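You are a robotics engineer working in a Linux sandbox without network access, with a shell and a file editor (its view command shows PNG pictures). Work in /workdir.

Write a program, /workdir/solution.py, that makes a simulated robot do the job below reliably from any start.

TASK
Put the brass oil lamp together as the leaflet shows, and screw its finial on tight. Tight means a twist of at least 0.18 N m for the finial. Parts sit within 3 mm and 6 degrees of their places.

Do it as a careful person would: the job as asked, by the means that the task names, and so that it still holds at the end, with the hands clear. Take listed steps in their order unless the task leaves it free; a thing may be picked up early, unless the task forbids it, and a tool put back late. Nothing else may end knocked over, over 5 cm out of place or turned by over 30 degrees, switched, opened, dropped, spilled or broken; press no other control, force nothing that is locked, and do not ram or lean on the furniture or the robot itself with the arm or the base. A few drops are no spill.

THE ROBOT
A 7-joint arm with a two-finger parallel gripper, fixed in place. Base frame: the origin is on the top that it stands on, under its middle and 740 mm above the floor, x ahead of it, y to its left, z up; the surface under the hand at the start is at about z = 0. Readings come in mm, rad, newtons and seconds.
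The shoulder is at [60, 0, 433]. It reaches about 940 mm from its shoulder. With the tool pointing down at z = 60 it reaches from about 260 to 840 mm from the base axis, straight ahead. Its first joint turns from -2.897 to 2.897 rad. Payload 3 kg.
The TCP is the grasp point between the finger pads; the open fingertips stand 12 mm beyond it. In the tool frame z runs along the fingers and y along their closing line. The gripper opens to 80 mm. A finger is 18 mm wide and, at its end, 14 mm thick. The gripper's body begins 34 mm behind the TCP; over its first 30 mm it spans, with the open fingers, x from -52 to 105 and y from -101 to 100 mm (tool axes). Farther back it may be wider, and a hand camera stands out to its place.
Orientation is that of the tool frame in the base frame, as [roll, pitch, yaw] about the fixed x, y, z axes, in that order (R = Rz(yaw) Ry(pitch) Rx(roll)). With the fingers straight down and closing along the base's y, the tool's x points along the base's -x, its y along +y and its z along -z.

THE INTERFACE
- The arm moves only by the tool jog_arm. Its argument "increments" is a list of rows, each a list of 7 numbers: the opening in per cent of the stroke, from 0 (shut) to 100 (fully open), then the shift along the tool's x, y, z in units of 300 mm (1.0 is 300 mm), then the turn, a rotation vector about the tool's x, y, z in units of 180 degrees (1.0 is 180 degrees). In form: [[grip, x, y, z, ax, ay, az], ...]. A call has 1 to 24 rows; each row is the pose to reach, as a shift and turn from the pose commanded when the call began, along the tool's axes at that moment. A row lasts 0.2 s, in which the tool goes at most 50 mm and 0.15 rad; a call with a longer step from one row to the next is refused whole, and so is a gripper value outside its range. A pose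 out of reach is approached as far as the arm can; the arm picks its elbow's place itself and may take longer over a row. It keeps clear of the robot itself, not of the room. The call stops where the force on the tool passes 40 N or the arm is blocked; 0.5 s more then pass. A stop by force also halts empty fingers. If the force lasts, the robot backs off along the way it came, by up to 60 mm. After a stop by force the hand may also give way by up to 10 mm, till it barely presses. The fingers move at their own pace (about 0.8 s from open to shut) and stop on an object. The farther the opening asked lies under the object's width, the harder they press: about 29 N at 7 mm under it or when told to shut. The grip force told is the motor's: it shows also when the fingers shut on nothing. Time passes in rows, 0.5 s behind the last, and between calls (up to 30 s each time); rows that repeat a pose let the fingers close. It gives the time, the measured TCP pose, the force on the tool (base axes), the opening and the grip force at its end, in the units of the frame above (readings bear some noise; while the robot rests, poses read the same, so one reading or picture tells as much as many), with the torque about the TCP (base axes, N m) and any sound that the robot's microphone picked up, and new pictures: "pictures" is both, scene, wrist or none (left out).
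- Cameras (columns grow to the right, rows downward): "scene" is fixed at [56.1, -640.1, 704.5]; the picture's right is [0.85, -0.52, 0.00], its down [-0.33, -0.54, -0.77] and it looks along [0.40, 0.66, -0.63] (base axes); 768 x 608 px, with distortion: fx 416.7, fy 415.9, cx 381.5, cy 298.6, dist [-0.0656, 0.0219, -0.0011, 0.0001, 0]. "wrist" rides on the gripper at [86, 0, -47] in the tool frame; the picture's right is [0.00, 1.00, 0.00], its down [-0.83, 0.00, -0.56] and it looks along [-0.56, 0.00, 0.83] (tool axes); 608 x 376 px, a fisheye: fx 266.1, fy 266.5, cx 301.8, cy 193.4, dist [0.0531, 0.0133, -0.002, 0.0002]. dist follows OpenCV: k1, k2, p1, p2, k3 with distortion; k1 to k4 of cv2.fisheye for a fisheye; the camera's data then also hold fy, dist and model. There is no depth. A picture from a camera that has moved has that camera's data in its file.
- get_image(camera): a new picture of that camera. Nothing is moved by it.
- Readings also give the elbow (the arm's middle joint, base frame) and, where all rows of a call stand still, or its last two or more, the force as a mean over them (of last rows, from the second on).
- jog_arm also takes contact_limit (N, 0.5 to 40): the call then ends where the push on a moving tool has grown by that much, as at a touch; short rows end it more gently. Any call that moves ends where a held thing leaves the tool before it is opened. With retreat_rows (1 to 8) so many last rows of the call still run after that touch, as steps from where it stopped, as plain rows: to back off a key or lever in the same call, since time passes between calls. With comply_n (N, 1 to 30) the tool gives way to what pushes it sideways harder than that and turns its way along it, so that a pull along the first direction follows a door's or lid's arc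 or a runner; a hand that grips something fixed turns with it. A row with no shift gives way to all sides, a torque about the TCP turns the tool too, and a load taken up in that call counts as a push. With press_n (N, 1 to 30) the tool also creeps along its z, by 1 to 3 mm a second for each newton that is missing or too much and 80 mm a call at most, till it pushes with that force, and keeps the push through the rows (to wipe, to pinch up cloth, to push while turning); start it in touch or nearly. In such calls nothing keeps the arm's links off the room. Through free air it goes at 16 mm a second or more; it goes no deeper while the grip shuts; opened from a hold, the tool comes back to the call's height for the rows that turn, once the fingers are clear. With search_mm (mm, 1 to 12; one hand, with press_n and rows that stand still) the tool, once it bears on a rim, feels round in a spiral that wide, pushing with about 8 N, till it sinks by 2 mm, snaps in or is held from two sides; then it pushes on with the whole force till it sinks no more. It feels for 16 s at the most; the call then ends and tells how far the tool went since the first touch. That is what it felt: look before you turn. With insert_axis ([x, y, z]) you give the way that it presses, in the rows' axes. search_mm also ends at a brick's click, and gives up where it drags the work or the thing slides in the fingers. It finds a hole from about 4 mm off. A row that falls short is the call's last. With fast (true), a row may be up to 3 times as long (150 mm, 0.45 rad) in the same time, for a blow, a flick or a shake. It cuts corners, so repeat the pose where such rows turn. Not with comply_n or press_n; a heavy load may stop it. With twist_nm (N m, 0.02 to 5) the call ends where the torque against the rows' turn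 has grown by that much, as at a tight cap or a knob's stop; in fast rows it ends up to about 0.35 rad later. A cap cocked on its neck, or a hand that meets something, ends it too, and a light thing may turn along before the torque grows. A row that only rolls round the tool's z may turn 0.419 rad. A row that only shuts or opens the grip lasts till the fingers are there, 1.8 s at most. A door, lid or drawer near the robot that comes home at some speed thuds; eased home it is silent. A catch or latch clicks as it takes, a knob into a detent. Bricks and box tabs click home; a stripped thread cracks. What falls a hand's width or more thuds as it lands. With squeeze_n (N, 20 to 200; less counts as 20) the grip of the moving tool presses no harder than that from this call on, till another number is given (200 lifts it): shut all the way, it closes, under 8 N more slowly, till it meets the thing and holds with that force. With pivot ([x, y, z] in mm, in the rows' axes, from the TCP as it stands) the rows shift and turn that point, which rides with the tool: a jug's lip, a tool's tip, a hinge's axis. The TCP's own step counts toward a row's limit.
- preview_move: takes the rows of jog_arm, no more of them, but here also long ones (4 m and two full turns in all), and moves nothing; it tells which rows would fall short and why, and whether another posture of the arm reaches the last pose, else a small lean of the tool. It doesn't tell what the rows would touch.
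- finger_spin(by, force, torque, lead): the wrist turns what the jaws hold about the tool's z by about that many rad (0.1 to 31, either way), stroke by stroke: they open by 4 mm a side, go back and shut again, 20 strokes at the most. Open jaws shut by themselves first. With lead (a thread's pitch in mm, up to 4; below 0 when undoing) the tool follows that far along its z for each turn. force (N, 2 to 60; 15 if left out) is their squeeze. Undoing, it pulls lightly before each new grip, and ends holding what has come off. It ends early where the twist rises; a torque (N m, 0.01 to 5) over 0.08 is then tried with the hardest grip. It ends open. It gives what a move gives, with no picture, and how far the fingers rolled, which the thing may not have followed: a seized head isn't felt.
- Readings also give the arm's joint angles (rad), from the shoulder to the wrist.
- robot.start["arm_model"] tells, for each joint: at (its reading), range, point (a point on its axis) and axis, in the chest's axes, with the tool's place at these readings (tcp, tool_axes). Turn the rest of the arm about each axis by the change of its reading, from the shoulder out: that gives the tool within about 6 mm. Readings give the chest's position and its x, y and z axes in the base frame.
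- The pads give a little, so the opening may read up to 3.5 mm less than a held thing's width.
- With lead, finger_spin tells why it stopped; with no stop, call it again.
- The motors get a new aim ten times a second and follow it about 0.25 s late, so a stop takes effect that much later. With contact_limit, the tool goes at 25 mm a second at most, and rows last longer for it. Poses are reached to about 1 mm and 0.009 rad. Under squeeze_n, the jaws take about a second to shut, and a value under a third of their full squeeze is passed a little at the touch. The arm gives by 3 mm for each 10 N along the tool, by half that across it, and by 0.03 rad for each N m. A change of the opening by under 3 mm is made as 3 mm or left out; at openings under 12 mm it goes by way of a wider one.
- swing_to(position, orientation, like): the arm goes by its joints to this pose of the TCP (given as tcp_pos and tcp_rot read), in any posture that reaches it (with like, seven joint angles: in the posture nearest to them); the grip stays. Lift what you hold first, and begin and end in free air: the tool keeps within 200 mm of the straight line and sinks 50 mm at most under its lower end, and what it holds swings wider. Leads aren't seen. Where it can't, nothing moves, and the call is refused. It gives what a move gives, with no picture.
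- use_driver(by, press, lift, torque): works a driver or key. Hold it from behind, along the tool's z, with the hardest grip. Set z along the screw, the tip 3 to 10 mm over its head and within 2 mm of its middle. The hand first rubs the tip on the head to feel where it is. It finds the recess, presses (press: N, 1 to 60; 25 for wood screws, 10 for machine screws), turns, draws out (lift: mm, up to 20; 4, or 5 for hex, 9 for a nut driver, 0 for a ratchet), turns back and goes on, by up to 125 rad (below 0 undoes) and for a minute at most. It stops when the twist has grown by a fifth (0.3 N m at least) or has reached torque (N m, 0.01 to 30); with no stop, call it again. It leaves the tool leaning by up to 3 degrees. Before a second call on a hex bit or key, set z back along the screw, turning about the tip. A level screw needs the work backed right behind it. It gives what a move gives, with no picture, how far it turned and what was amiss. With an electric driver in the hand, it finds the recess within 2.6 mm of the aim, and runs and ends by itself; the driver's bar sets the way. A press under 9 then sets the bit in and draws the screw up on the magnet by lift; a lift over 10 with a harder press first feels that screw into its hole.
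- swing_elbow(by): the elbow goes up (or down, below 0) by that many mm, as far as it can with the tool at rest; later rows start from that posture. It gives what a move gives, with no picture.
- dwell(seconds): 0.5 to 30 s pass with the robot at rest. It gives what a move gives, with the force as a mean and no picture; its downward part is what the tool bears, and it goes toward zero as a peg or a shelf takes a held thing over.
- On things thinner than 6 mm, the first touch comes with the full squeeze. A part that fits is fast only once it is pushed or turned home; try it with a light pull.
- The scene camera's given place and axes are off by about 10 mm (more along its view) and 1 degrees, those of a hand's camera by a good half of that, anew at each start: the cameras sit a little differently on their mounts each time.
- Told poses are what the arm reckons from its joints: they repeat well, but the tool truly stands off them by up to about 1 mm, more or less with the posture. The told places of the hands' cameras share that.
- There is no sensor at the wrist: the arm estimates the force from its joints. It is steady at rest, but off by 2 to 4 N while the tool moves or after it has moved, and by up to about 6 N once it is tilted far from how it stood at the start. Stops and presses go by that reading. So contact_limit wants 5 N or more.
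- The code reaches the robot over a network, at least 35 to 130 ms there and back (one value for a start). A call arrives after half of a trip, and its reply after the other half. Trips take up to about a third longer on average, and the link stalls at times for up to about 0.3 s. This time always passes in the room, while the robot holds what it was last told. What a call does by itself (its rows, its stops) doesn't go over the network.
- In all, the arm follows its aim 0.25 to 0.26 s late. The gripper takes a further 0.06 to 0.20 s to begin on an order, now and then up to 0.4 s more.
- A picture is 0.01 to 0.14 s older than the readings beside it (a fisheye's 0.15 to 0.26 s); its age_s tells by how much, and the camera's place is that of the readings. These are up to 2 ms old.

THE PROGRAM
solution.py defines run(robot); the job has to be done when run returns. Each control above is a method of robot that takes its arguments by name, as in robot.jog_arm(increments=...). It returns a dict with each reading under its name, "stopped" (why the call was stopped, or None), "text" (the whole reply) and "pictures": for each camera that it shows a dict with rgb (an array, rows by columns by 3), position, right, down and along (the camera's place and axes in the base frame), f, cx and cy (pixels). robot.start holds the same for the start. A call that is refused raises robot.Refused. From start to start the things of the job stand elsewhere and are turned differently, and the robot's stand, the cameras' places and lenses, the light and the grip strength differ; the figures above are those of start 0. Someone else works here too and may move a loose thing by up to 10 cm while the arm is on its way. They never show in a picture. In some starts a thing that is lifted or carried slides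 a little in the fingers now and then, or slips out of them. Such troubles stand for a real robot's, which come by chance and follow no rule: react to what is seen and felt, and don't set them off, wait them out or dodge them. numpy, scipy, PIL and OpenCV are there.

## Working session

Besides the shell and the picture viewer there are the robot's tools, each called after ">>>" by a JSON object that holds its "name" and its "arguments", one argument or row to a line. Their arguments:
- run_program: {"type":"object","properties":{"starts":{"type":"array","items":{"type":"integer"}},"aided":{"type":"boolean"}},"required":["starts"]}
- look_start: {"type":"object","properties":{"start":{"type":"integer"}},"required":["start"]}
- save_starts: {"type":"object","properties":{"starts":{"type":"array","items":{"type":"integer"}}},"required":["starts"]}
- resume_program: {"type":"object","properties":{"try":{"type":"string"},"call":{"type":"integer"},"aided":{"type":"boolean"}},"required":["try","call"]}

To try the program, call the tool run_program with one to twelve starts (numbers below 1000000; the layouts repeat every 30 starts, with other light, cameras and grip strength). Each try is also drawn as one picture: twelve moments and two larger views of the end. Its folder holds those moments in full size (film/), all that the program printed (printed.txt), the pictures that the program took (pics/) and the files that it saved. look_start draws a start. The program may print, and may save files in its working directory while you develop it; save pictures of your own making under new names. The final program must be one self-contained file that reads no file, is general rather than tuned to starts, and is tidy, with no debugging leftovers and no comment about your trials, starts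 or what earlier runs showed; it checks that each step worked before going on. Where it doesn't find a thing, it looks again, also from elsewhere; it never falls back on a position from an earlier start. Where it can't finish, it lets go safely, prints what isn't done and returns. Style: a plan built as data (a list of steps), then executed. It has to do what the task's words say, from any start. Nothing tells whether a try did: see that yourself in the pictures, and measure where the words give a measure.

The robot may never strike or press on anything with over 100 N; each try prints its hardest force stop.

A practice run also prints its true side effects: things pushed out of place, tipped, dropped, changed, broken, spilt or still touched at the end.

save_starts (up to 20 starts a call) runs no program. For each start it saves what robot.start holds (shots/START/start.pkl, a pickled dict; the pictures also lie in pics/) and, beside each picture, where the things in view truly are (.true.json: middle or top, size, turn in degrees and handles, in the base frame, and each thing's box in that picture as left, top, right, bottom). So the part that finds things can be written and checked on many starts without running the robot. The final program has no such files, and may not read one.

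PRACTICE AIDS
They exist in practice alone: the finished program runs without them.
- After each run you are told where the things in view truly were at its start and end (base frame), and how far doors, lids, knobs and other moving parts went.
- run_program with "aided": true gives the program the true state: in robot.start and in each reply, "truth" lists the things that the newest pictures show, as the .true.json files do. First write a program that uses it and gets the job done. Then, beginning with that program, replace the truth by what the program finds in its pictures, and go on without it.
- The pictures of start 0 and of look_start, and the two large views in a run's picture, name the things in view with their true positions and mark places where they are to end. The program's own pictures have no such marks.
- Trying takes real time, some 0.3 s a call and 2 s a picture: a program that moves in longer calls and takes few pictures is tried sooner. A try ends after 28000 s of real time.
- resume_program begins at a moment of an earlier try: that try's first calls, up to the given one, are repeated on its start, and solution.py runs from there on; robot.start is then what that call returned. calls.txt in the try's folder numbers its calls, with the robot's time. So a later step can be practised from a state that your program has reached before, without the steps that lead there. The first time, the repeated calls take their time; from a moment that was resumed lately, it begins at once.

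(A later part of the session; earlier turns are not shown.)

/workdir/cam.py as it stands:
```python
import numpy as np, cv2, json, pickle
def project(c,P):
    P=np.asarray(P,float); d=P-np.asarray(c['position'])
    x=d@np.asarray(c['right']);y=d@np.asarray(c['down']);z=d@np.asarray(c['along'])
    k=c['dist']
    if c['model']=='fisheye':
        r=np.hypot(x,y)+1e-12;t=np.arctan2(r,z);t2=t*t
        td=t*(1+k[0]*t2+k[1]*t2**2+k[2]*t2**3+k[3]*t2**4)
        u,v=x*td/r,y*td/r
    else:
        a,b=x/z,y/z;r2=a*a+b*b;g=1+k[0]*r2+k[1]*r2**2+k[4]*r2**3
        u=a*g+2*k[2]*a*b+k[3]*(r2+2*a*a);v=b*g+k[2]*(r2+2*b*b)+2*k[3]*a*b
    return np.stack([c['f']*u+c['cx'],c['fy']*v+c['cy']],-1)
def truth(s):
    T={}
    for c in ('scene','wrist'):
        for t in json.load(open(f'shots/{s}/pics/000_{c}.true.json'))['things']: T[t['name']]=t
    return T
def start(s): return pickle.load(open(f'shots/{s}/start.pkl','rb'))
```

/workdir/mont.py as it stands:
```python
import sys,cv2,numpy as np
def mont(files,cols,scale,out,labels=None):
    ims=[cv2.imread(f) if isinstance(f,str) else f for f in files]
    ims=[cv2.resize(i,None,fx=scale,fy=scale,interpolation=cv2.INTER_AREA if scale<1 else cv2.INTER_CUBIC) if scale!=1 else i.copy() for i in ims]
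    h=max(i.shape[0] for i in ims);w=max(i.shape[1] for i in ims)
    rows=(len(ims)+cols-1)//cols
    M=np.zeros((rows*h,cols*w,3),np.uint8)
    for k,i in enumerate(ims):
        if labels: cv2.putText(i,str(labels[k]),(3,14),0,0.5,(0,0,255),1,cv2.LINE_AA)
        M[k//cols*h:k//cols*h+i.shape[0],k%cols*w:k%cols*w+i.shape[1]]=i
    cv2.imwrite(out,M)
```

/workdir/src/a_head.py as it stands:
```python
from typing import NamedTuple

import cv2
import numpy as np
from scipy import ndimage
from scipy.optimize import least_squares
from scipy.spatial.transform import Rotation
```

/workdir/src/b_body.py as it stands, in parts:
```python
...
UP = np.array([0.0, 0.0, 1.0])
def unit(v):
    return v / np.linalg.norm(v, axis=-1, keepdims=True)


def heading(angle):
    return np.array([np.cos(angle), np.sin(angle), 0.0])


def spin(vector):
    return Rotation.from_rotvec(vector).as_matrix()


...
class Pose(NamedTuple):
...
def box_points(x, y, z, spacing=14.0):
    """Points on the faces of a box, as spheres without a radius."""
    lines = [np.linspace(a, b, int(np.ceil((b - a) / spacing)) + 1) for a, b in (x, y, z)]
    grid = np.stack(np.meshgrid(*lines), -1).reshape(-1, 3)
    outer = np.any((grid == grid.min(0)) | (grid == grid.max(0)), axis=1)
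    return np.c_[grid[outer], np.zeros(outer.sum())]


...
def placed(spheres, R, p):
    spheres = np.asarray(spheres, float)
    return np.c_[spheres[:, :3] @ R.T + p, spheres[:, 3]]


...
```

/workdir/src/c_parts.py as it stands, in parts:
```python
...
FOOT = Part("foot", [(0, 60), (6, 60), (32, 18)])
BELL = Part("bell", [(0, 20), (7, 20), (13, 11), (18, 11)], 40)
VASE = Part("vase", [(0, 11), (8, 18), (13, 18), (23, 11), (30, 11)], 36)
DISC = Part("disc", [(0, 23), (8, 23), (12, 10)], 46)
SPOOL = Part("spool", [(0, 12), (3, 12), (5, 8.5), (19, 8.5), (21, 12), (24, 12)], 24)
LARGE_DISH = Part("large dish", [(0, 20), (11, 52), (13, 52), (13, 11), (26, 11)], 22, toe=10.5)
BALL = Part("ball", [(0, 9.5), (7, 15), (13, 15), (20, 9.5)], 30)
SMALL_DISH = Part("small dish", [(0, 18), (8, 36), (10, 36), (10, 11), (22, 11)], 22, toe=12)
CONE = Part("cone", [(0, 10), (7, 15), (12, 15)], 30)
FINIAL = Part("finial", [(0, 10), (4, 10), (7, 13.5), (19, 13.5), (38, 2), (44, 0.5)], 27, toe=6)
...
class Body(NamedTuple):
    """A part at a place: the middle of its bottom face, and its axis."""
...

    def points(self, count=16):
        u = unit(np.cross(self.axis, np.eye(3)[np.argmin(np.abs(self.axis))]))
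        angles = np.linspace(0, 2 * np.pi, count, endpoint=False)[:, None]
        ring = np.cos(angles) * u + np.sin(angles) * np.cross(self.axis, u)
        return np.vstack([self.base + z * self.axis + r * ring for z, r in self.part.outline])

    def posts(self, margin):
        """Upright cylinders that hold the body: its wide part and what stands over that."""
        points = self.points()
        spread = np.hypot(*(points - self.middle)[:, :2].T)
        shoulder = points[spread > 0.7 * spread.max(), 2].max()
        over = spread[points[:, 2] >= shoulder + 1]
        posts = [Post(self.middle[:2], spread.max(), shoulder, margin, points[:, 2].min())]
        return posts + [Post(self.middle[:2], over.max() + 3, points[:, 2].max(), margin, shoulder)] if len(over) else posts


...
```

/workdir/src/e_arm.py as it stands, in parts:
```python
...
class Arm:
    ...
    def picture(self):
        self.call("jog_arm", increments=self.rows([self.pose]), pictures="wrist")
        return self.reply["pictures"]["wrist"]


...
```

```bash
cd /workdir; python3 - <<'E'
from cam import *
for s in range(0,40,2):
    st=start(s);T=truth(s);out=[]
    for cam in ('scene','wrist'):
        c=st['pictures'][cam];im=c['rgb'].astype(float)
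        P=np.array([np.array(t['centre'])*[1,1,0]+[dx,dy,0] for n,t in T.items() if n!='leaflet' for dx in(-45,45) for dy in (-45,45)])
        u=project(c,P).astype(int);ok=(u[:,0]>0)&(u[:,0]<im.shape[1])&(u[:,1]>0)&(u[:,1]<im.shape[0])
        px=im[u[ok,1],u[ok,0]]
        m=np.median(px,0) if len(px) else np.ones(3)
        r,g,b=np.moveaxis(cv2.GaussianBlur(im,(0,0),1),2,0)
        gm=(g>1.08*r)&(b>0.68*g)&(b<1.1*g)&(g>25)
        e=np.median(im[gm],0)
        nz=np.std((im-cv2.GaussianBlur(im,(0,0),1.5))[cv2.erode(gm.astype(np.uint8),np.ones((9,9)))>0],0)
        out.append('%3d %.2f %.2f | est %.2f %.2f n%.1f'%(m[1],m[0]/m[1],m[2]/m[1],e[0]/e[1],e[2]/e[1],nz.mean()))
    print(s,*out,sep='   ')
E
```

```text
0    77 0.82 0.86 | est 0.79 0.84 n2.1   115 0.76 0.87 | est 0.76 0.88 n1.5
2   134 0.77 0.86 | est 0.77 0.88 n2.0     1 1.00 1.00 | est 0.77 0.87 n0.8
4   110 0.75 0.86 | est 0.76 0.89 n5.9    89 0.78 0.84 | est 0.80 0.86 n2.0
6    88 0.81 0.85 | est 0.80 0.87 n0.7    93 0.80 0.86 | est 0.76 0.87 n0.9
8    71 0.77 0.84 | est 0.75 0.86 n1.5    93 0.74 0.90 | est 0.73 0.91 n1.4
10    87 0.78 0.87 | est 0.77 0.86 n1.2   104 0.78 0.88 | est 0.77 0.90 n0.9
12    99 0.81 0.87 | est 0.78 0.84 n1.0    91 0.76 0.87 | est 0.75 0.85 n1.7
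14   112 0.80 0.89 | est 0.79 0.90 n1.1    92 0.78 0.88 | est 0.77 0.89 n0.8
16   122 0.82 0.84 | est 0.78 0.84 n1.1    93 0.81 0.84 | est 0.79 0.83 n1.3
18   125 0.80 0.86 | est 0.81 0.87 n1.9   119 0.78 0.87 | est 0.77 0.86 n2.2
20    96 0.77 0.91 | est 0.76 0.90 n1.4    98 0.78 0.89 | est 0.76 0.89 n2.0
22   111 0.81 0.87 | est 0.80 0.88 n2.1   112 0.80 0.86 | est 0.77 0.88 n1.2
24   135 0.80 0.89 | est 0.80 0.89 n1.9    95 0.75 0.88 | est 0.77 0.88 n0.8
26   122 0.81 0.88 | est 0.79 0.87 n1.3   143 0.82 0.84 | est 0.79 0.85 n0.9
28    79 0.79 0.87 | est 0.76 0.89 n1.1    89 0.83 0.85 | est 0.81 0.85 n0.9
30   104 0.80 0.90 | est 0.77 0.88 n1.6    96 0.81 0.84 | est 0.81 0.85 n1.2
32    95 0.77 0.85 | est 0.76 0.87 n2.1    93 0.77 0.88 | est 0.75 0.87 n1.2
34    85 0.79 0.85 | est 0.80 0.87 n0.8    96 0.81 0.82 | est 0.81 0.84 n1.5
36    79 0.82 0.89 | est 0.78 0.89 n1.1    75 0.79 0.84 | est 0.78 0.85 n1.6
38    64 0.80 0.81 | est 0.77 0.86 n1.3    97 0.80 0.88 | est 0.79 0.88 n1.3
```

```bash
cd /workdir; cat > src/d_see.py <<'E'


# ---------------------------------------------------------------- reading pictures

TABLE_COLOUR = np.array([0.78, 1.0, 0.87])


def sample(image, pixels):
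    """Values of a one-channel image between its pixels."""
    return ndimage.map_coordinates(image, [pixels[..., 1], pixels[..., 0]], order=1, mode="nearest")


def is_green(rgb):
    r, g, b = np.moveaxis(rgb, -1, 0)
    return (r < 0.92 * g) & (r > 0.6 * g) & (b > 0.72 * g) & (b < 1.05 * g) & (g > 12)


class Blob(NamedTuple):
    """A brass patch: points on its outline, and which of them border on the table."""
    edge: np.ndarray
    on_table: np.ndarray


class View:
    """A picture, sorted by colour, and the camera that took it."""

    def __init__(self, picture, tool=None, opening=0.0):
        self.tool, self.opening = tool, opening
        self.camera = Pose(np.array(picture["position"], float),
                           np.column_stack([picture[axis] for axis in ("right", "down", "along")]))
        self.focus = np.array([picture["f"], picture["fy"]])
        self.centre = np.array([picture["cx"], picture["cy"]])
        self.fisheye, self.dist = picture["model"] == "fisheye", picture["dist"]

        rgb = cv2.GaussianBlur(picture["rgb"].astype(np.float32), (0, 0), 0.7)
        smooth = cv2.GaussianBlur(rgb, (0, 0), 1.0)
        green = is_green(smooth)
        if green.mean() > 0.03:
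            table = np.median(smooth[green], axis=0)
            gain = (TABLE_COLOUR * table[1] / table).astype(np.float32)
            rgb, smooth = rgb * gain, smooth * gain
        r, g, b = np.moveaxis(rgb, -1, 0)
        self.size = np.array(r.shape[::-1])
        self.green = is_green(smooth)
        self.yellow = r - 0.9 * b
        self.purity = self.yellow / (r + g + b + 12)
        self.brass = ((self.purity > 0.16) | (self.yellow > 60)) & (g > 0.4 * r) & (r > 0.72 * g) & (b < 0.68 * g + 0.2 * (g - 150).clip(0))
        self.grey = smooth.min(axis=2)
        self.light = r + g

    def mount_at(self, mount):
        self.camera = Pose(self.tool.p + self.tool.R @ mount.p, self.tool.R @ mount.R)

    def project(self, points):
        x, y, z = np.moveaxis((points - self.camera.p) @ self.camera.R, -1, 0)
        k = self.dist
        if self.fisheye:
            radius = np.hypot(x, y) + 1e-9
            angle = np.minimum(np.arctan2(radius, z), 1.8)
            scale = angle * np.polyval([*k[3::-1], 1], angle ** 2) / radius
        else:
            depth = np.maximum(z, 0.5 * np.hypot(x, y)) + 1e-9
            scale = np.polyval([k[1], k[0], 1], (x * x + y * y) / depth ** 2) / depth
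        return np.stack([x * scale, y * scale], axis=-1) * self.focus + self.centre

    def on_level(self, pixels, height):
        """Where the rays through these pixels meet a level plane."""
        flat = (pixels - self.centre) / self.focus
        bent = np.linalg.norm(flat, axis=-1, keepdims=True) + 1e-9
        plain = bent
        for _ in range(6):
            plain = bent / np.polyval([*(self.dist[3::-1] if self.fisheye else self.dist[1::-1]), 1], plain ** 2)
        angle = plain if self.fisheye else np.arctan(plain)
        rays = np.concatenate([flat / bent * np.sin(angle), np.cos(angle)], axis=-1) @ self.camera.R.T
        return self.camera.p + rays * (self.camera.p[2] - height) / np.maximum(-rays[..., 2:], 1e-3)

    def mm_per_pixel(self, point):
        return np.linalg.norm(point - self.camera.p) / self.focus[0]

    @cached_property
    def unhidden(self):
        """The pixels that show the room, not the hand or the lens's rim."""
        mask = np.zeros(self.size[::-1], np.uint8)
        cv2.rectangle(mask, (4, 4), tuple(int(v) for v in self.size - 5), 1, -1)
        if self.tool is not None:
            rows, columns = np.indices(mask.shape)
            mask[np.hypot(columns - self.centre[0], rows - self.centre[1]) > 300] = 0
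            half = self.opening / 2
            boxes = [box_points((-21, 21), (-102, 102), (-40, -34))]
            for side in ([1, 1, 1, 1], [1, -1, 1, 1]):
                boxes += [box_points((-10, 10), (half - 1, half + 15), (-8, 13.5)) * side,
                          box_points((-11, 11), (half + 2, half + 28), (-35, -8)) * side]
            for box in boxes:
                pixels = self.project(placed(box, self.tool.R, self.tool.p)[:, :3])
                cv2.fillConvexPoly(mask, cv2.convexHull(pixels.round().astype(np.int32)), 0)
        return mask > 0

    def lookup(self, image, pixels):
        """An image's values at the nearest pixels; 0 outside it."""
        column, row = np.moveaxis(np.clip(pixels.round().astype(int), 0, self.size - 1), -1, 0)
        return image[row, column] * np.all((pixels >= 0) & (pixels < self.size), axis=-1)

    def shows(self, points):
        return self.lookup(self.unhidden, self.project(points))

    @cached_property
    def blobs(self):
        mask = cv2.morphologyEx(self.brass.astype(np.uint8), cv2.MORPH_OPEN, np.ones((2, 2), np.uint8), anchor=(0, 0))
        mask = (self.brass & (cv2.dilate(mask, np.ones((3, 3), np.uint8)) > 0)).astype(np.uint8)
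        blobs = []
        for contour in cv2.findContours(mask, cv2.RETR_EXTERNAL, cv2.CHAIN_APPROX_NONE)[0]:
            if cv2.contourArea(contour) >= 25:
                edge, outward = self.sharpen(contour[:, 0].astype(float))
                seen = self.lookup(self.unhidden, edge)
                on_table = self.lookup(self.green, edge + 3.5 * outward) | self.lookup(self.green, edge + 6 * outward)
                if seen.sum() >= 12:
                    blobs.append(Blob(edge[seen], on_table[seen]))
        return blobs

    def sharpen(self, contour):
        """Moves a brass patch's border pixels to where half of each is brass; also gives the way out."""
        tangent = ndimage.gaussian_filter1d(contour, 2.0, axis=0, order=1, mode="wrap")
        outward = unit(np.c_[-tangent[:, 1], tangent[:, 0]] + 1e-9)
        steps = np.linspace(-2.4, 2.4, 25)
        for image in (self.purity, self.yellow):
            values = sample(image, contour[:, None] + steps[:, None] * outward[:, None])
            inner, outer = values[:, 1:5].mean(axis=1, keepdims=True), values[:, -3:].mean(axis=1, keepdims=True)
            share = np.clip((values - outer) / np.maximum(inner - outer, 1e-3), 0, 1)
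            share[:, :3] = 1
            contour = contour + (0.2 * share.sum(axis=1, keepdims=True) - 2.5) * outward
        return contour, outward

    def dark_spot(self, centre, axis, radius, reach, image):
        """The pixel at the middle of a small round face that is darker than its surround, or None.

        It is looked for up to reach (mm) from centre, in the plane square to the axis.
        """
        step = 0.25
        count = int((reach + 2 * radius) / step)
        line = np.arange(-count, count + 1) * step
        u, v = square_to(axis)
        plane = centre + line[None, :, None] * u + line[:, None, None] * v
        flat = sample(image, self.project(plane)).astype(np.float32)
        spread = np.hypot(*np.meshgrid(*[np.arange(-1.7 * radius, 1.7 * radius + 1e-6, step)] * 2))
        spread = np.hypot(*(np.indices([2 * int(1.7 * radius / step) + 1] * 2) - int(1.7 * radius / step))) * step / radius
        inside = cv2.filter2D(flat, -1, (spread < 0.7) / np.sum(spread < 0.7))
        ring = (spread > 1.2) & (spread < 1.7)
        around = cv2.filter2D(np.sqrt(flat.clip(1)), -1, ring / ring.sum()) ** 2
        contrast = np.where(np.hypot(*np.meshgrid(line, line)) <= reach, (around - inside) / (around + 8), -1)
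        row, column = np.unravel_index(np.argmax(contrast), contrast.shape)
        if contrast[row, column] < 0.4:
            return None
        spot = np.array([line[column], line[row]])
        angles = np.linspace(0, 2 * np.pi, 32, endpoint=False)
        ways, spans = np.c_[np.cos(angles), np.sin(angles)], np.linspace(0.3, 1.7, 29) * radius
        for _ in range(3):
            values = sample(flat, (spot + spans[:, None] * ways[:, None]) / step + count)
            low, high = inside[row, column], values[:, -6:].mean(axis=1, keepdims=True)
            dark = 1 - np.clip((values - low) / np.maximum(high - low, 1e-3), 0, 1)
            rim = spans[0] + (dark.sum(axis=1) - 0.5) * (spans[1] - spans[0])
            weight = 1 / (1 + ((rim - np.median(rim)) / 0.5) ** 2)
            spot += np.linalg.lstsq(np.c_[ways, np.ones(32)] * weight[:, None], rim * weight, rcond=None)[0][:2]
        return self.project(centre + spot[0] * u + spot[1] * v)


def outline_distance(view, body, pixels):
    """How far (in pixels) each pixel lies outside the body's outline in a view; below 0 is inside."""
    rings = view.project(body.rings(40))
    distance = np.full(len(pixels), np.inf)
    for pair in zip(rings, rings[1:]):
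        points = np.vstack(pair)
        hull = points[cv2.convexHull(points.astype(np.float32), returnPoints=False)[:, 0]]
        sides = np.roll(hull, -1, axis=0) - hull
        normals = unit(np.c_[sides[:, 1], -sides[:, 0]] + 1e-12)
        distance = np.minimum(distance, (pixels @ normals.T - np.sum(normals * hull, axis=1)).max(axis=1))
    return distance


def settle(misfit, count, scale, rounds=8):
    """The few numbers that bring misfit(numbers) to 0, with little heed for outliers."""
    numbers = np.zeros(count)
    for k in range(rounds):
        errors = misfit(numbers)
        slopes = np.column_stack([(misfit(numbers + 0.05 * e) - errors) / 0.05 for e in np.eye(count)])
        weights = 1 / (1 + (errors / (scale * max(1.0, 8 * 0.5 ** k))) ** 2)
        weighted = slopes.T * weights
        step = -np.linalg.solve(weighted @ slopes + 0.05 * np.eye(count), weighted @ errors)
        numbers += np.clip(step, -8, 8)
        if k >= 3 and np.abs(step).max() < 0.03:
            break
    return numbers
E
python3 - <<'E'
s=open('/workdir/src/c_parts.py').read()
old=s[s.index("    def points(self, count=16):"):s.index("    def posts(")]
new='''    def rings(self, count):
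        """Points round each corner of the outline."""
        u, v = square_to(self.axis)
        angles = np.linspace(0, 2 * np.pi, count, endpoint=False)[:, None]
        heights, radii = self.part.outline.T[..., None, None]
        return self.base + heights * self.axis + radii * (np.cos(angles) * u + np.sin(angles) * v)

    def points(self):
        return self.rings(16).reshape(-1, 3)

'''
open('/workdir/src/c_parts.py','w').write(s.replace(old,new))
s=open('/workdir/src/b_body.py').read()
s=s.replace("def spin(vector):",'''def square_to(axis):
    """Two unit vectors square to an axis and to each other."""
    u = unit(np.cross(axis, [0.6, 0.48, 0.64] if abs(axis @ [0.6, 0.48, 0.64]) < 0.9 else UP))
    return u, np.cross(axis, u)


def spin(vector):''')
open('/workdir/src/b_body.py','w').write(s)
s=open('/workdir/src/a_head.py').read()
open('/workdir/src/a_head.py','w').write("from functools import cached_property\n"+s)
E
cat > mk.sh <<'E'
cat src/a_head.py src/b_body.py src/c_parts.py src/d_see.py src/e_arm.py > core.py
E
sh mk.sh
cat > vt.py <<'E'
from core import *
import pickle
from mont import mont
NAMES={'bell piece':BELL,'vase piece':VASE,'disc piece':DISC,'spool piece':SPOOL,'large oil dish':LARGE_DISH,'ball piece':BALL,'small oil dish':SMALL_DISH,'cone piece':CONE,'finial':FINIAL,'lamp foot':FOOT}
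def load(run): return pickle.load(open(f'/workdir/runs/{run}/log.pkl','rb'))
def tool(r): return Pose(np.array(r['tcp_pos'],float),Rotation.from_euler('xyz',r['tcp_rot']).as_matrix())
def view(r): v=View(r['pictures']['wrist'],tool(r),r['finger_gap']);v.rgb=r['pictures']['wrist']['rgb'];return v
def told_mount(v): return Pose(v.tool.R.T@(v.camera.p-v.tool.p),v.tool.R.T@v.camera.R)
def draw(v,k=2,bodies=(),pts=(),box=None,edges=True):
    im=v.rgb[...,::-1].copy();im[~v.unhidden]=im[~v.unhidden]*0.7+np.array([60,0,0])
    x0=y0=0
    if box is not None:
        x0,y0,x1,y1=[int(b) for b in box];im=cv2.copyMakeBorder(im,300,300,300,300,0)[y0+300:y1+300,x0+300:x1+300]
    im=cv2.resize(im,None,fx=k,fy=k,interpolation=cv2.INTER_CUBIC)
    f=lambda p:tuple(int(round(c)) for c in (np.array(p)-[x0,y0]+0.5)*k-0.5)
    if edges:
      for b in v.blobs:
        for p,t in zip(b.edge,b.on_table): cv2.circle(im,f(p),0 if k<4 else 1,(0,0,255) if t else (255,0,255),-1)
    for b in bodies:
        if b is None: continue
        for ring in v.project(b.rings(40)): cv2.polylines(im,[np.array([f(p) for p in ring])],True,(255,255,0),1)
    for p in pts:
        if p is not None: cv2.drawMarker(im,f(p),(0,255,0),0,8)
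    return im
E
python3 - <<'E'
import sys;sys.path.insert(0,'/workdir')
from vt import *
L=load('012_start13');print([(i,t) for i,(t,r) in enumerate(L)])
mont([draw(view(L[i][1]),1.5) for i in (0,1,5,10,12,44)],2,1,'/workdir/tmp/m.png')
E
```

```text
[(0, 'survey'), (1, 'survey'), (2, 'survey'), (3, 'cal'), (4, 'cal'), (5, 'cal'), (6, 'cal'), (7, 'look bell'), (8, 'pre bell'), (9, 'at bell'), (10, 'shut bell'), (11, 'lift bell'), (12, 'sight bell'), (13, 'near bell'), (14, 'in bell'), (15, 'after bell'), (16, 'look vase'), (17, 'pre vase'), (18, 'at vase'), (19, 'shut vase'), (20, 'lift vase'), (21, 'sight vase'), (22, 'near vase'), (23, 'in vase'), (24, 'after vase'), (25, 'look disc'), (26, 'pre disc'), (27, 'at disc'), (28, 'shut disc'), (29, 'lift disc'), (30, 'sight disc'), (31, 'near disc'), (32, 'in disc'), (33, 'after disc'), (34, 'look spool'), (35, 'pre spool'), (36, 'at spool'), (37, 'shut spool'), (38, 'lift spool'), (39, 'sight spool'), (40, 'near spool'), (41, 'in spool'), (42, 'after spool'), (43, 'look large dish'), (44, 'pre large dish'), (45, 'at large dish'), (46, 'shut large dish'), (47, 'lift large dish'), (48, 'sight large dish'), (49, 'near large dish'), (50, 'in large dish'), (51, 'after large dish'), (52, 'look ball'), (53, 'pre ball'), (54, 'lost'), (55, 'look ball'), (56, 'pre ball'), (57, 'at ball'), (58, 'shut ball'), (59, 'lift ball'), (60, 'sight ball'), (61, 'near ball'), (62, 'in ball'), (63, 'after ball'), (64, 'look small dish'), (65, 'pre small dish'), (66, 'at small dish'), (67, 'shut small dish'), (68, 'lift small dish'), (69, 'sight small dish'), (70, 'near small dish'), (71, 'in small dish'), (72, 'after small dish'), (73, 'look cone'), (74, 'pre cone'), (75, 'at cone'), (76, 'shut cone'), (77, 'lift cone'), (78, 'sight cone'), (79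, 'near cone'), (80, 'in cone'), (81, 'after cone')]
```

View /workdir/tmp/m.png

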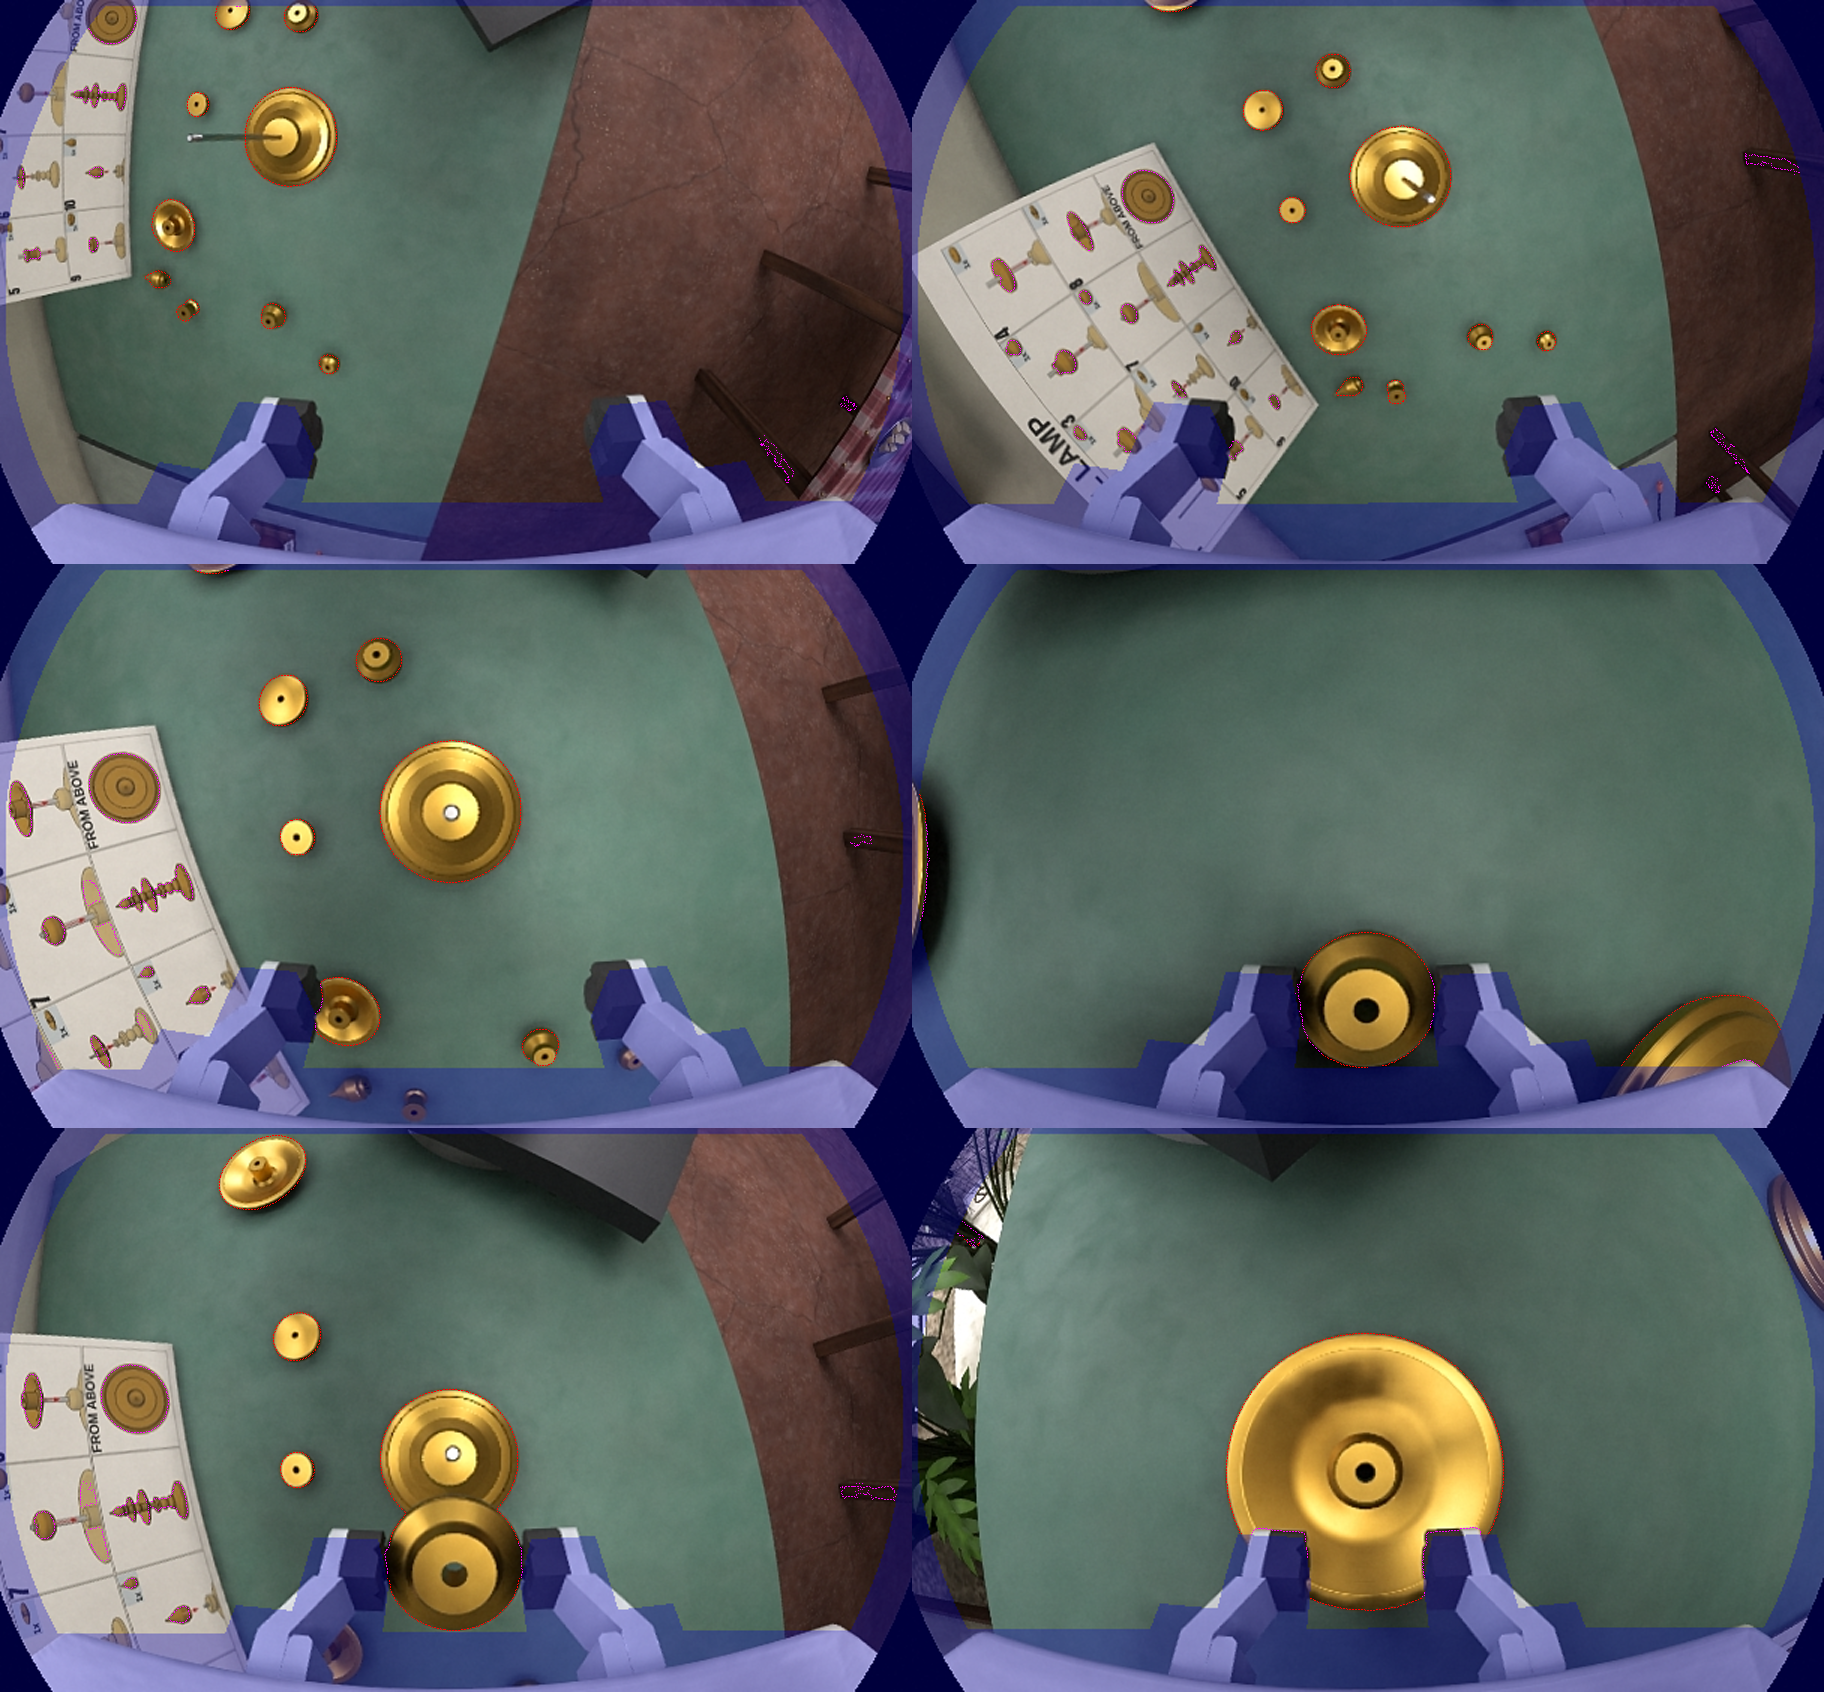

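```bash
cd /workdir; python3 - <<'E'
s=open('/workdir/src/d_see.py').read()
s=s.replace("boxes = [box_points((-21, 21), (-102, 102), (-40, -34))]","boxes = [box_points((-21, 21), (y, y + 26), (-40, -35)) for y in range(-104, 104, 26)]")
s=s.replace("        spread = np.hypot(*np.meshgrid(*[np.arange(-1.7 * radius, 1.7 * radius + 1e-6, step)] * 2))\n","")
open('/workdir/src/d_see.py','w').write(s)
E
sh mk.sh
cat > tmp/prof.py <<'E'
import sys;sys.path.insert(0,'/workdir')
from vt import *
from cam import truth
import time
# templates: numbers are fixed, lists are free
TPL={
FOOT:[(0,60),([5],60),([12],[52]),(32,[20])],
BELL:[(0,20),([7],20),([13],[11.5]),(18,[11])],
VASE:[(0,[11]),([7],18),([13],18),([23],[11]),(30,[11])],
DISC:[(0,23),([8],23),(12,[6])],
SPOOL:[(0,12),([3],12),([5],[8.5]),([19],[8.5]),([21],12),(24,12)],
LARGE_DISH:[(0,[22]),([11],52),([13],52),(13.5,11),(26,11)],
BALL:[(0,[9.5]),([7],15),([13],15),(20,[9.5])],
SMALL_DISH:[(0,[18]),([8],36),([10],36),(11,11),(22,11)],
CONE:[(0,[10]),([6],15),(12,15)],
FINIAL:[(0,[10]),([4],[10]),([7],13.5),([19],13.5),([37],[2]),(44,[0.8])]}
slots=[(p,i,j) for p,t in TPL.items() for i,v in enumerate(t) for j in (0,1) if isinstance(v[j],list)]
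for p,t in TPL.items(): p.outline=np.array([[v[0] if isinstance(v,list) else v for v in vv] for vv in t],float)
x_prof=np.array([p.outline[i,j] for p,i,j in slots])
inst=[];obs=[];views=[]
def add(runs,mi,s,tags):
    seen={}
    T=truth(s)
    for run in runs:
      for tag,r in load(run):
        if not tags(tag): continue
        v=view(r);v.mi=mi;views.append(v)
        for t in (r.get('truth') or T.values()):
            p=NAMES.get(t['name'])
            if p is None or t['name'] not in T or np.abs(np.array(t['centre'])-T[t['name']]['centre']).max()>0.5: continue
            if p is FINIAL and t['yaw']!=T['finial']['yaw']: continue
            c=np.array(t['centre'])
            if np.linalg.norm(c*[1,1,0]-v.camera.p)>480: continue
            if p not in seen: seen[p]=len(inst);inst.append((p,c,np.radians(t['yaw'])))
            obs.append((v,seen[p]))
add(['012_start13','013_start13'],0,13,lambda t:t.split()[0] in('survey','cal','look','pre','at','x'))
add(['005_start12','007_start12'],1,12,lambda t:t and t.split()[0] not in('hand','shut','lift','hover','near','in','open','after') and t!='small')
M0=told_mount(views[0]);print(M0,len(views),len(obs))
def body(k,d):
    p,c,a=inst[k]
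    if p is FINIAL: ax=heading(a+d[2]/20);return Body(p,np.array([c[0]+d[0],c[1]+d[1],13.5])-22*ax,ax)
    return Body(p,np.array([c[0]+d[0],c[1]+d[1],0]))
ni=len(inst);n0=12+3*ni
def mounts(x): return [Pose(M0.p+x[6*m:6*m+3],M0.R@spin(x[6*m+3:6*m+6]/200)) for m in (0,1)]
def setx(x):
    M=mounts(x)
    for v in views: v.mount_at(M[v.mi])
    for (p,i,j),val in zip(slots,x[n0:]): p.outline[i,j]=val
x=np.r_[np.zeros(n0),x_prof]
for it,gate in enumerate((14,6,3,2,1.5)):
    setx(x);sel=[]
    for v,k in obs:
        if it: v.__dict__.pop('unhidden',None);v.__dict__.pop('blobs',None)
    for v,k in obs:
        b=body(k,x[12+3*k:15+3*k])
        if not v.blobs or not v.shows(b.middle): continue
        E=np.vstack([bl.edge[bl.on_table] for bl in v.blobs]);d=outline_distance(v,b,E);E=E[np.abs(d)<gate]
        if len(E)>15: sel.append((v,k,E[::max(1,len(E)//60)]))
    def res(x,only=None):
        setx(x);return [outline_distance(v,body(k,x[12+3*k:15+3*k]),E) if only is None or only(v,k) else None for v,k,E in sel]
    for gn in range(4):
        r0=res(x);r=np.concatenate(r0);J=np.zeros((len(r),len(x)))
        for q in range(len(x) if it>1 else n0):
            only=(lambda v,k:v.mi==q//6) if q<12 else (lambda v,k:k==(q-12)//3) if q<n0 else (lambda v,k:inst[k][0] is slots[q-n0][0])
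            r1=res(x+0.05*np.eye(len(x))[q],only);J[:,q]=np.concatenate([(b-a)/0.05 if b is not None else 0*a for a,b in zip(r0,r1)])
        w=1/(1+(r/(gate/3))**2);A=J.T*w
        reg=np.r_[np.full(n0,0.01),np.full(len(slots),0.3)]
        x=x-np.linalg.solve(A@J+np.diag(reg),A@r+reg*(x-np.r_[np.zeros(n0),x_prof]))
    print(it,len(sel),'med',np.median(np.abs(r)).round(3),'mean',np.average(r,weights=w).round(3),x[:12].round(2))
setx(x)
for p in TPL: print(p.name,[tuple(v) for v in p.outline.round(1).tolist()])
for k in range(ni): print(inst[k][0].name,x[12+3*k:15+3*k].round(1),end='; ')
pickle.dump((mounts(x),{p.name:p.outline for p in TPL}),open('/workdir/tmp/prof.pkl','wb'))
ims=[]
for p in TPL:
    c=[(np.linalg.norm(v.camera.p-body(k,x[12+3*k:]).middle)*abs(unit(v.camera.p-body(k,x[12+3*k:]).middle)[2])**2,n) for n,(v,k,E) in enumerate(sel) if inst[k][0] is p]
    for _,n in sorted(c)[:2]:
        v,k,E=sel[n];b=body(k,x[12+3*k:15+3*k]);u=v.project(b.middle);w=int(max(p.radius,p.height/2)*1.3/v.mm_per_pixel(b.middle));kk=340/(2*w)
        ims.append(draw(v,kk,[b],box=(u[0]-w,u[1]-w,u[0]+w,u[1]+w)))
mont(ims,5,1,'/workdir/tmp/m.png')
E
time timeout 570 python3 tmp/prof.py
```

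```text
Pose(p=array([ 85.81903536,   0.24156896, -46.75098731]), R=array([[-0.00123218, -0.82568622, -0.56399667],
       [ 1.00001005, -0.00255826,  0.00163029],
       [-0.00277306, -0.5641505 ,  0.82569151]])) 84 471
0 243 med 0.743 mean -0.296 [  7.07  -1.57 -11.75  -1.93   2.03   0.36  -0.72  -1.18  -1.62  -0.32
   0.74   1.29]
1 246 med 0.66 mean -0.322 [  6.92  -1.53 -11.79  -1.84   2.01   0.3   -0.94  -1.26  -1.68  -0.2
   0.78   1.42]
2 241 med 0.517 mean -0.186 [  6.87  -1.41 -11.66  -1.81   1.85   0.35  -0.98  -1.28  -1.48  -0.19
   0.77   1.41]
3 242 med 0.467 mean -0.124 [  6.87  -1.42 -11.65  -1.82   1.85   0.34  -1.02  -1.32  -1.43  -0.19
   0.81   1.42]
4 240 med 0.423 mean -0.087 [  6.89  -1.4  -11.64  -1.83   1.84   0.34  -0.98  -1.32  -1.39  -0.23
   0.82   1.43]
foot [(0.0, 60.0), (4.7, 60.0), (10.8, 51.1), (32.0, 19.8)]
bell [(0.0, 20.0), (6.7, 20.0), (12.9, 12.3), (18.0, 9.4)]
vase [(0.0, 11.8), (7.5, 18.0), (12.0, 18.0), (22.7, 10.1), (30.0, 9.2)]
disc [(0.0, 23.0), (8.0, 23.0), (12.0, 4.7)]
spool [(0.0, 12.0), (1.9, 12.0), (4.2, 7.9), (17.9, 7.8), (21.6, 12.0), (24.0, 12.0)]
large dish [(0.0, 23.2), (11.4, 52.0), (13.8, 52.0), (13.5, 11.0), (26.0, 11.0)]
ball [(0.0, 9.6), (8.6, 15.0), (11.2, 15.0), (20.0, 8.8)]
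small dish [(0.0, 5.7), (6.9, 36.0), (9.6, 36.0), (11.0, 11.0), (22.0, 11.0)]
cone [(0.0, 11.1), (6.1, 15.0), (12.0, 15.0)]
finial [(0.0, 10.1), (1.3, 9.1), (8.0, 13.5), (15.9, 13.5), (36.2, 2.7), (44.0, 0.8)]
foot [-0.   0.3  0. ]; bell [ 0.1 -0.1  0. ]; cone [0.4 0.7 0. ]; disc [ 0.5 -0.   0. ]; vase [-0.1  0.3  0. ]; spool [-0.5  0.8  0. ]; ball [-0.   0.8  0. ]; small dish [-0.1 -0.1  0. ]; finial [-0.  -0.1 -0.1]; large dish [-0.2  0.5  0. ]; foot [-0.2 -0.5  0. ]; bell [-0.3 -0.3  0. ]; vase [-0.5  0.3  0. ]; spool [0.1 0.1 0. ]; ball [ 0.3 -0.5  0. ]; small dish [ 0.1 -0.2  0. ]; cone [ 0.  -0.8  0. ]; finial [-0.3  0.9 -0.2]; disc [ 1.2 -0.5  0. ]; large dish [-0.2 -0.2  0. ]; 
real	0m42.579s
user	0m43.705s
sys	0m1.215s
```

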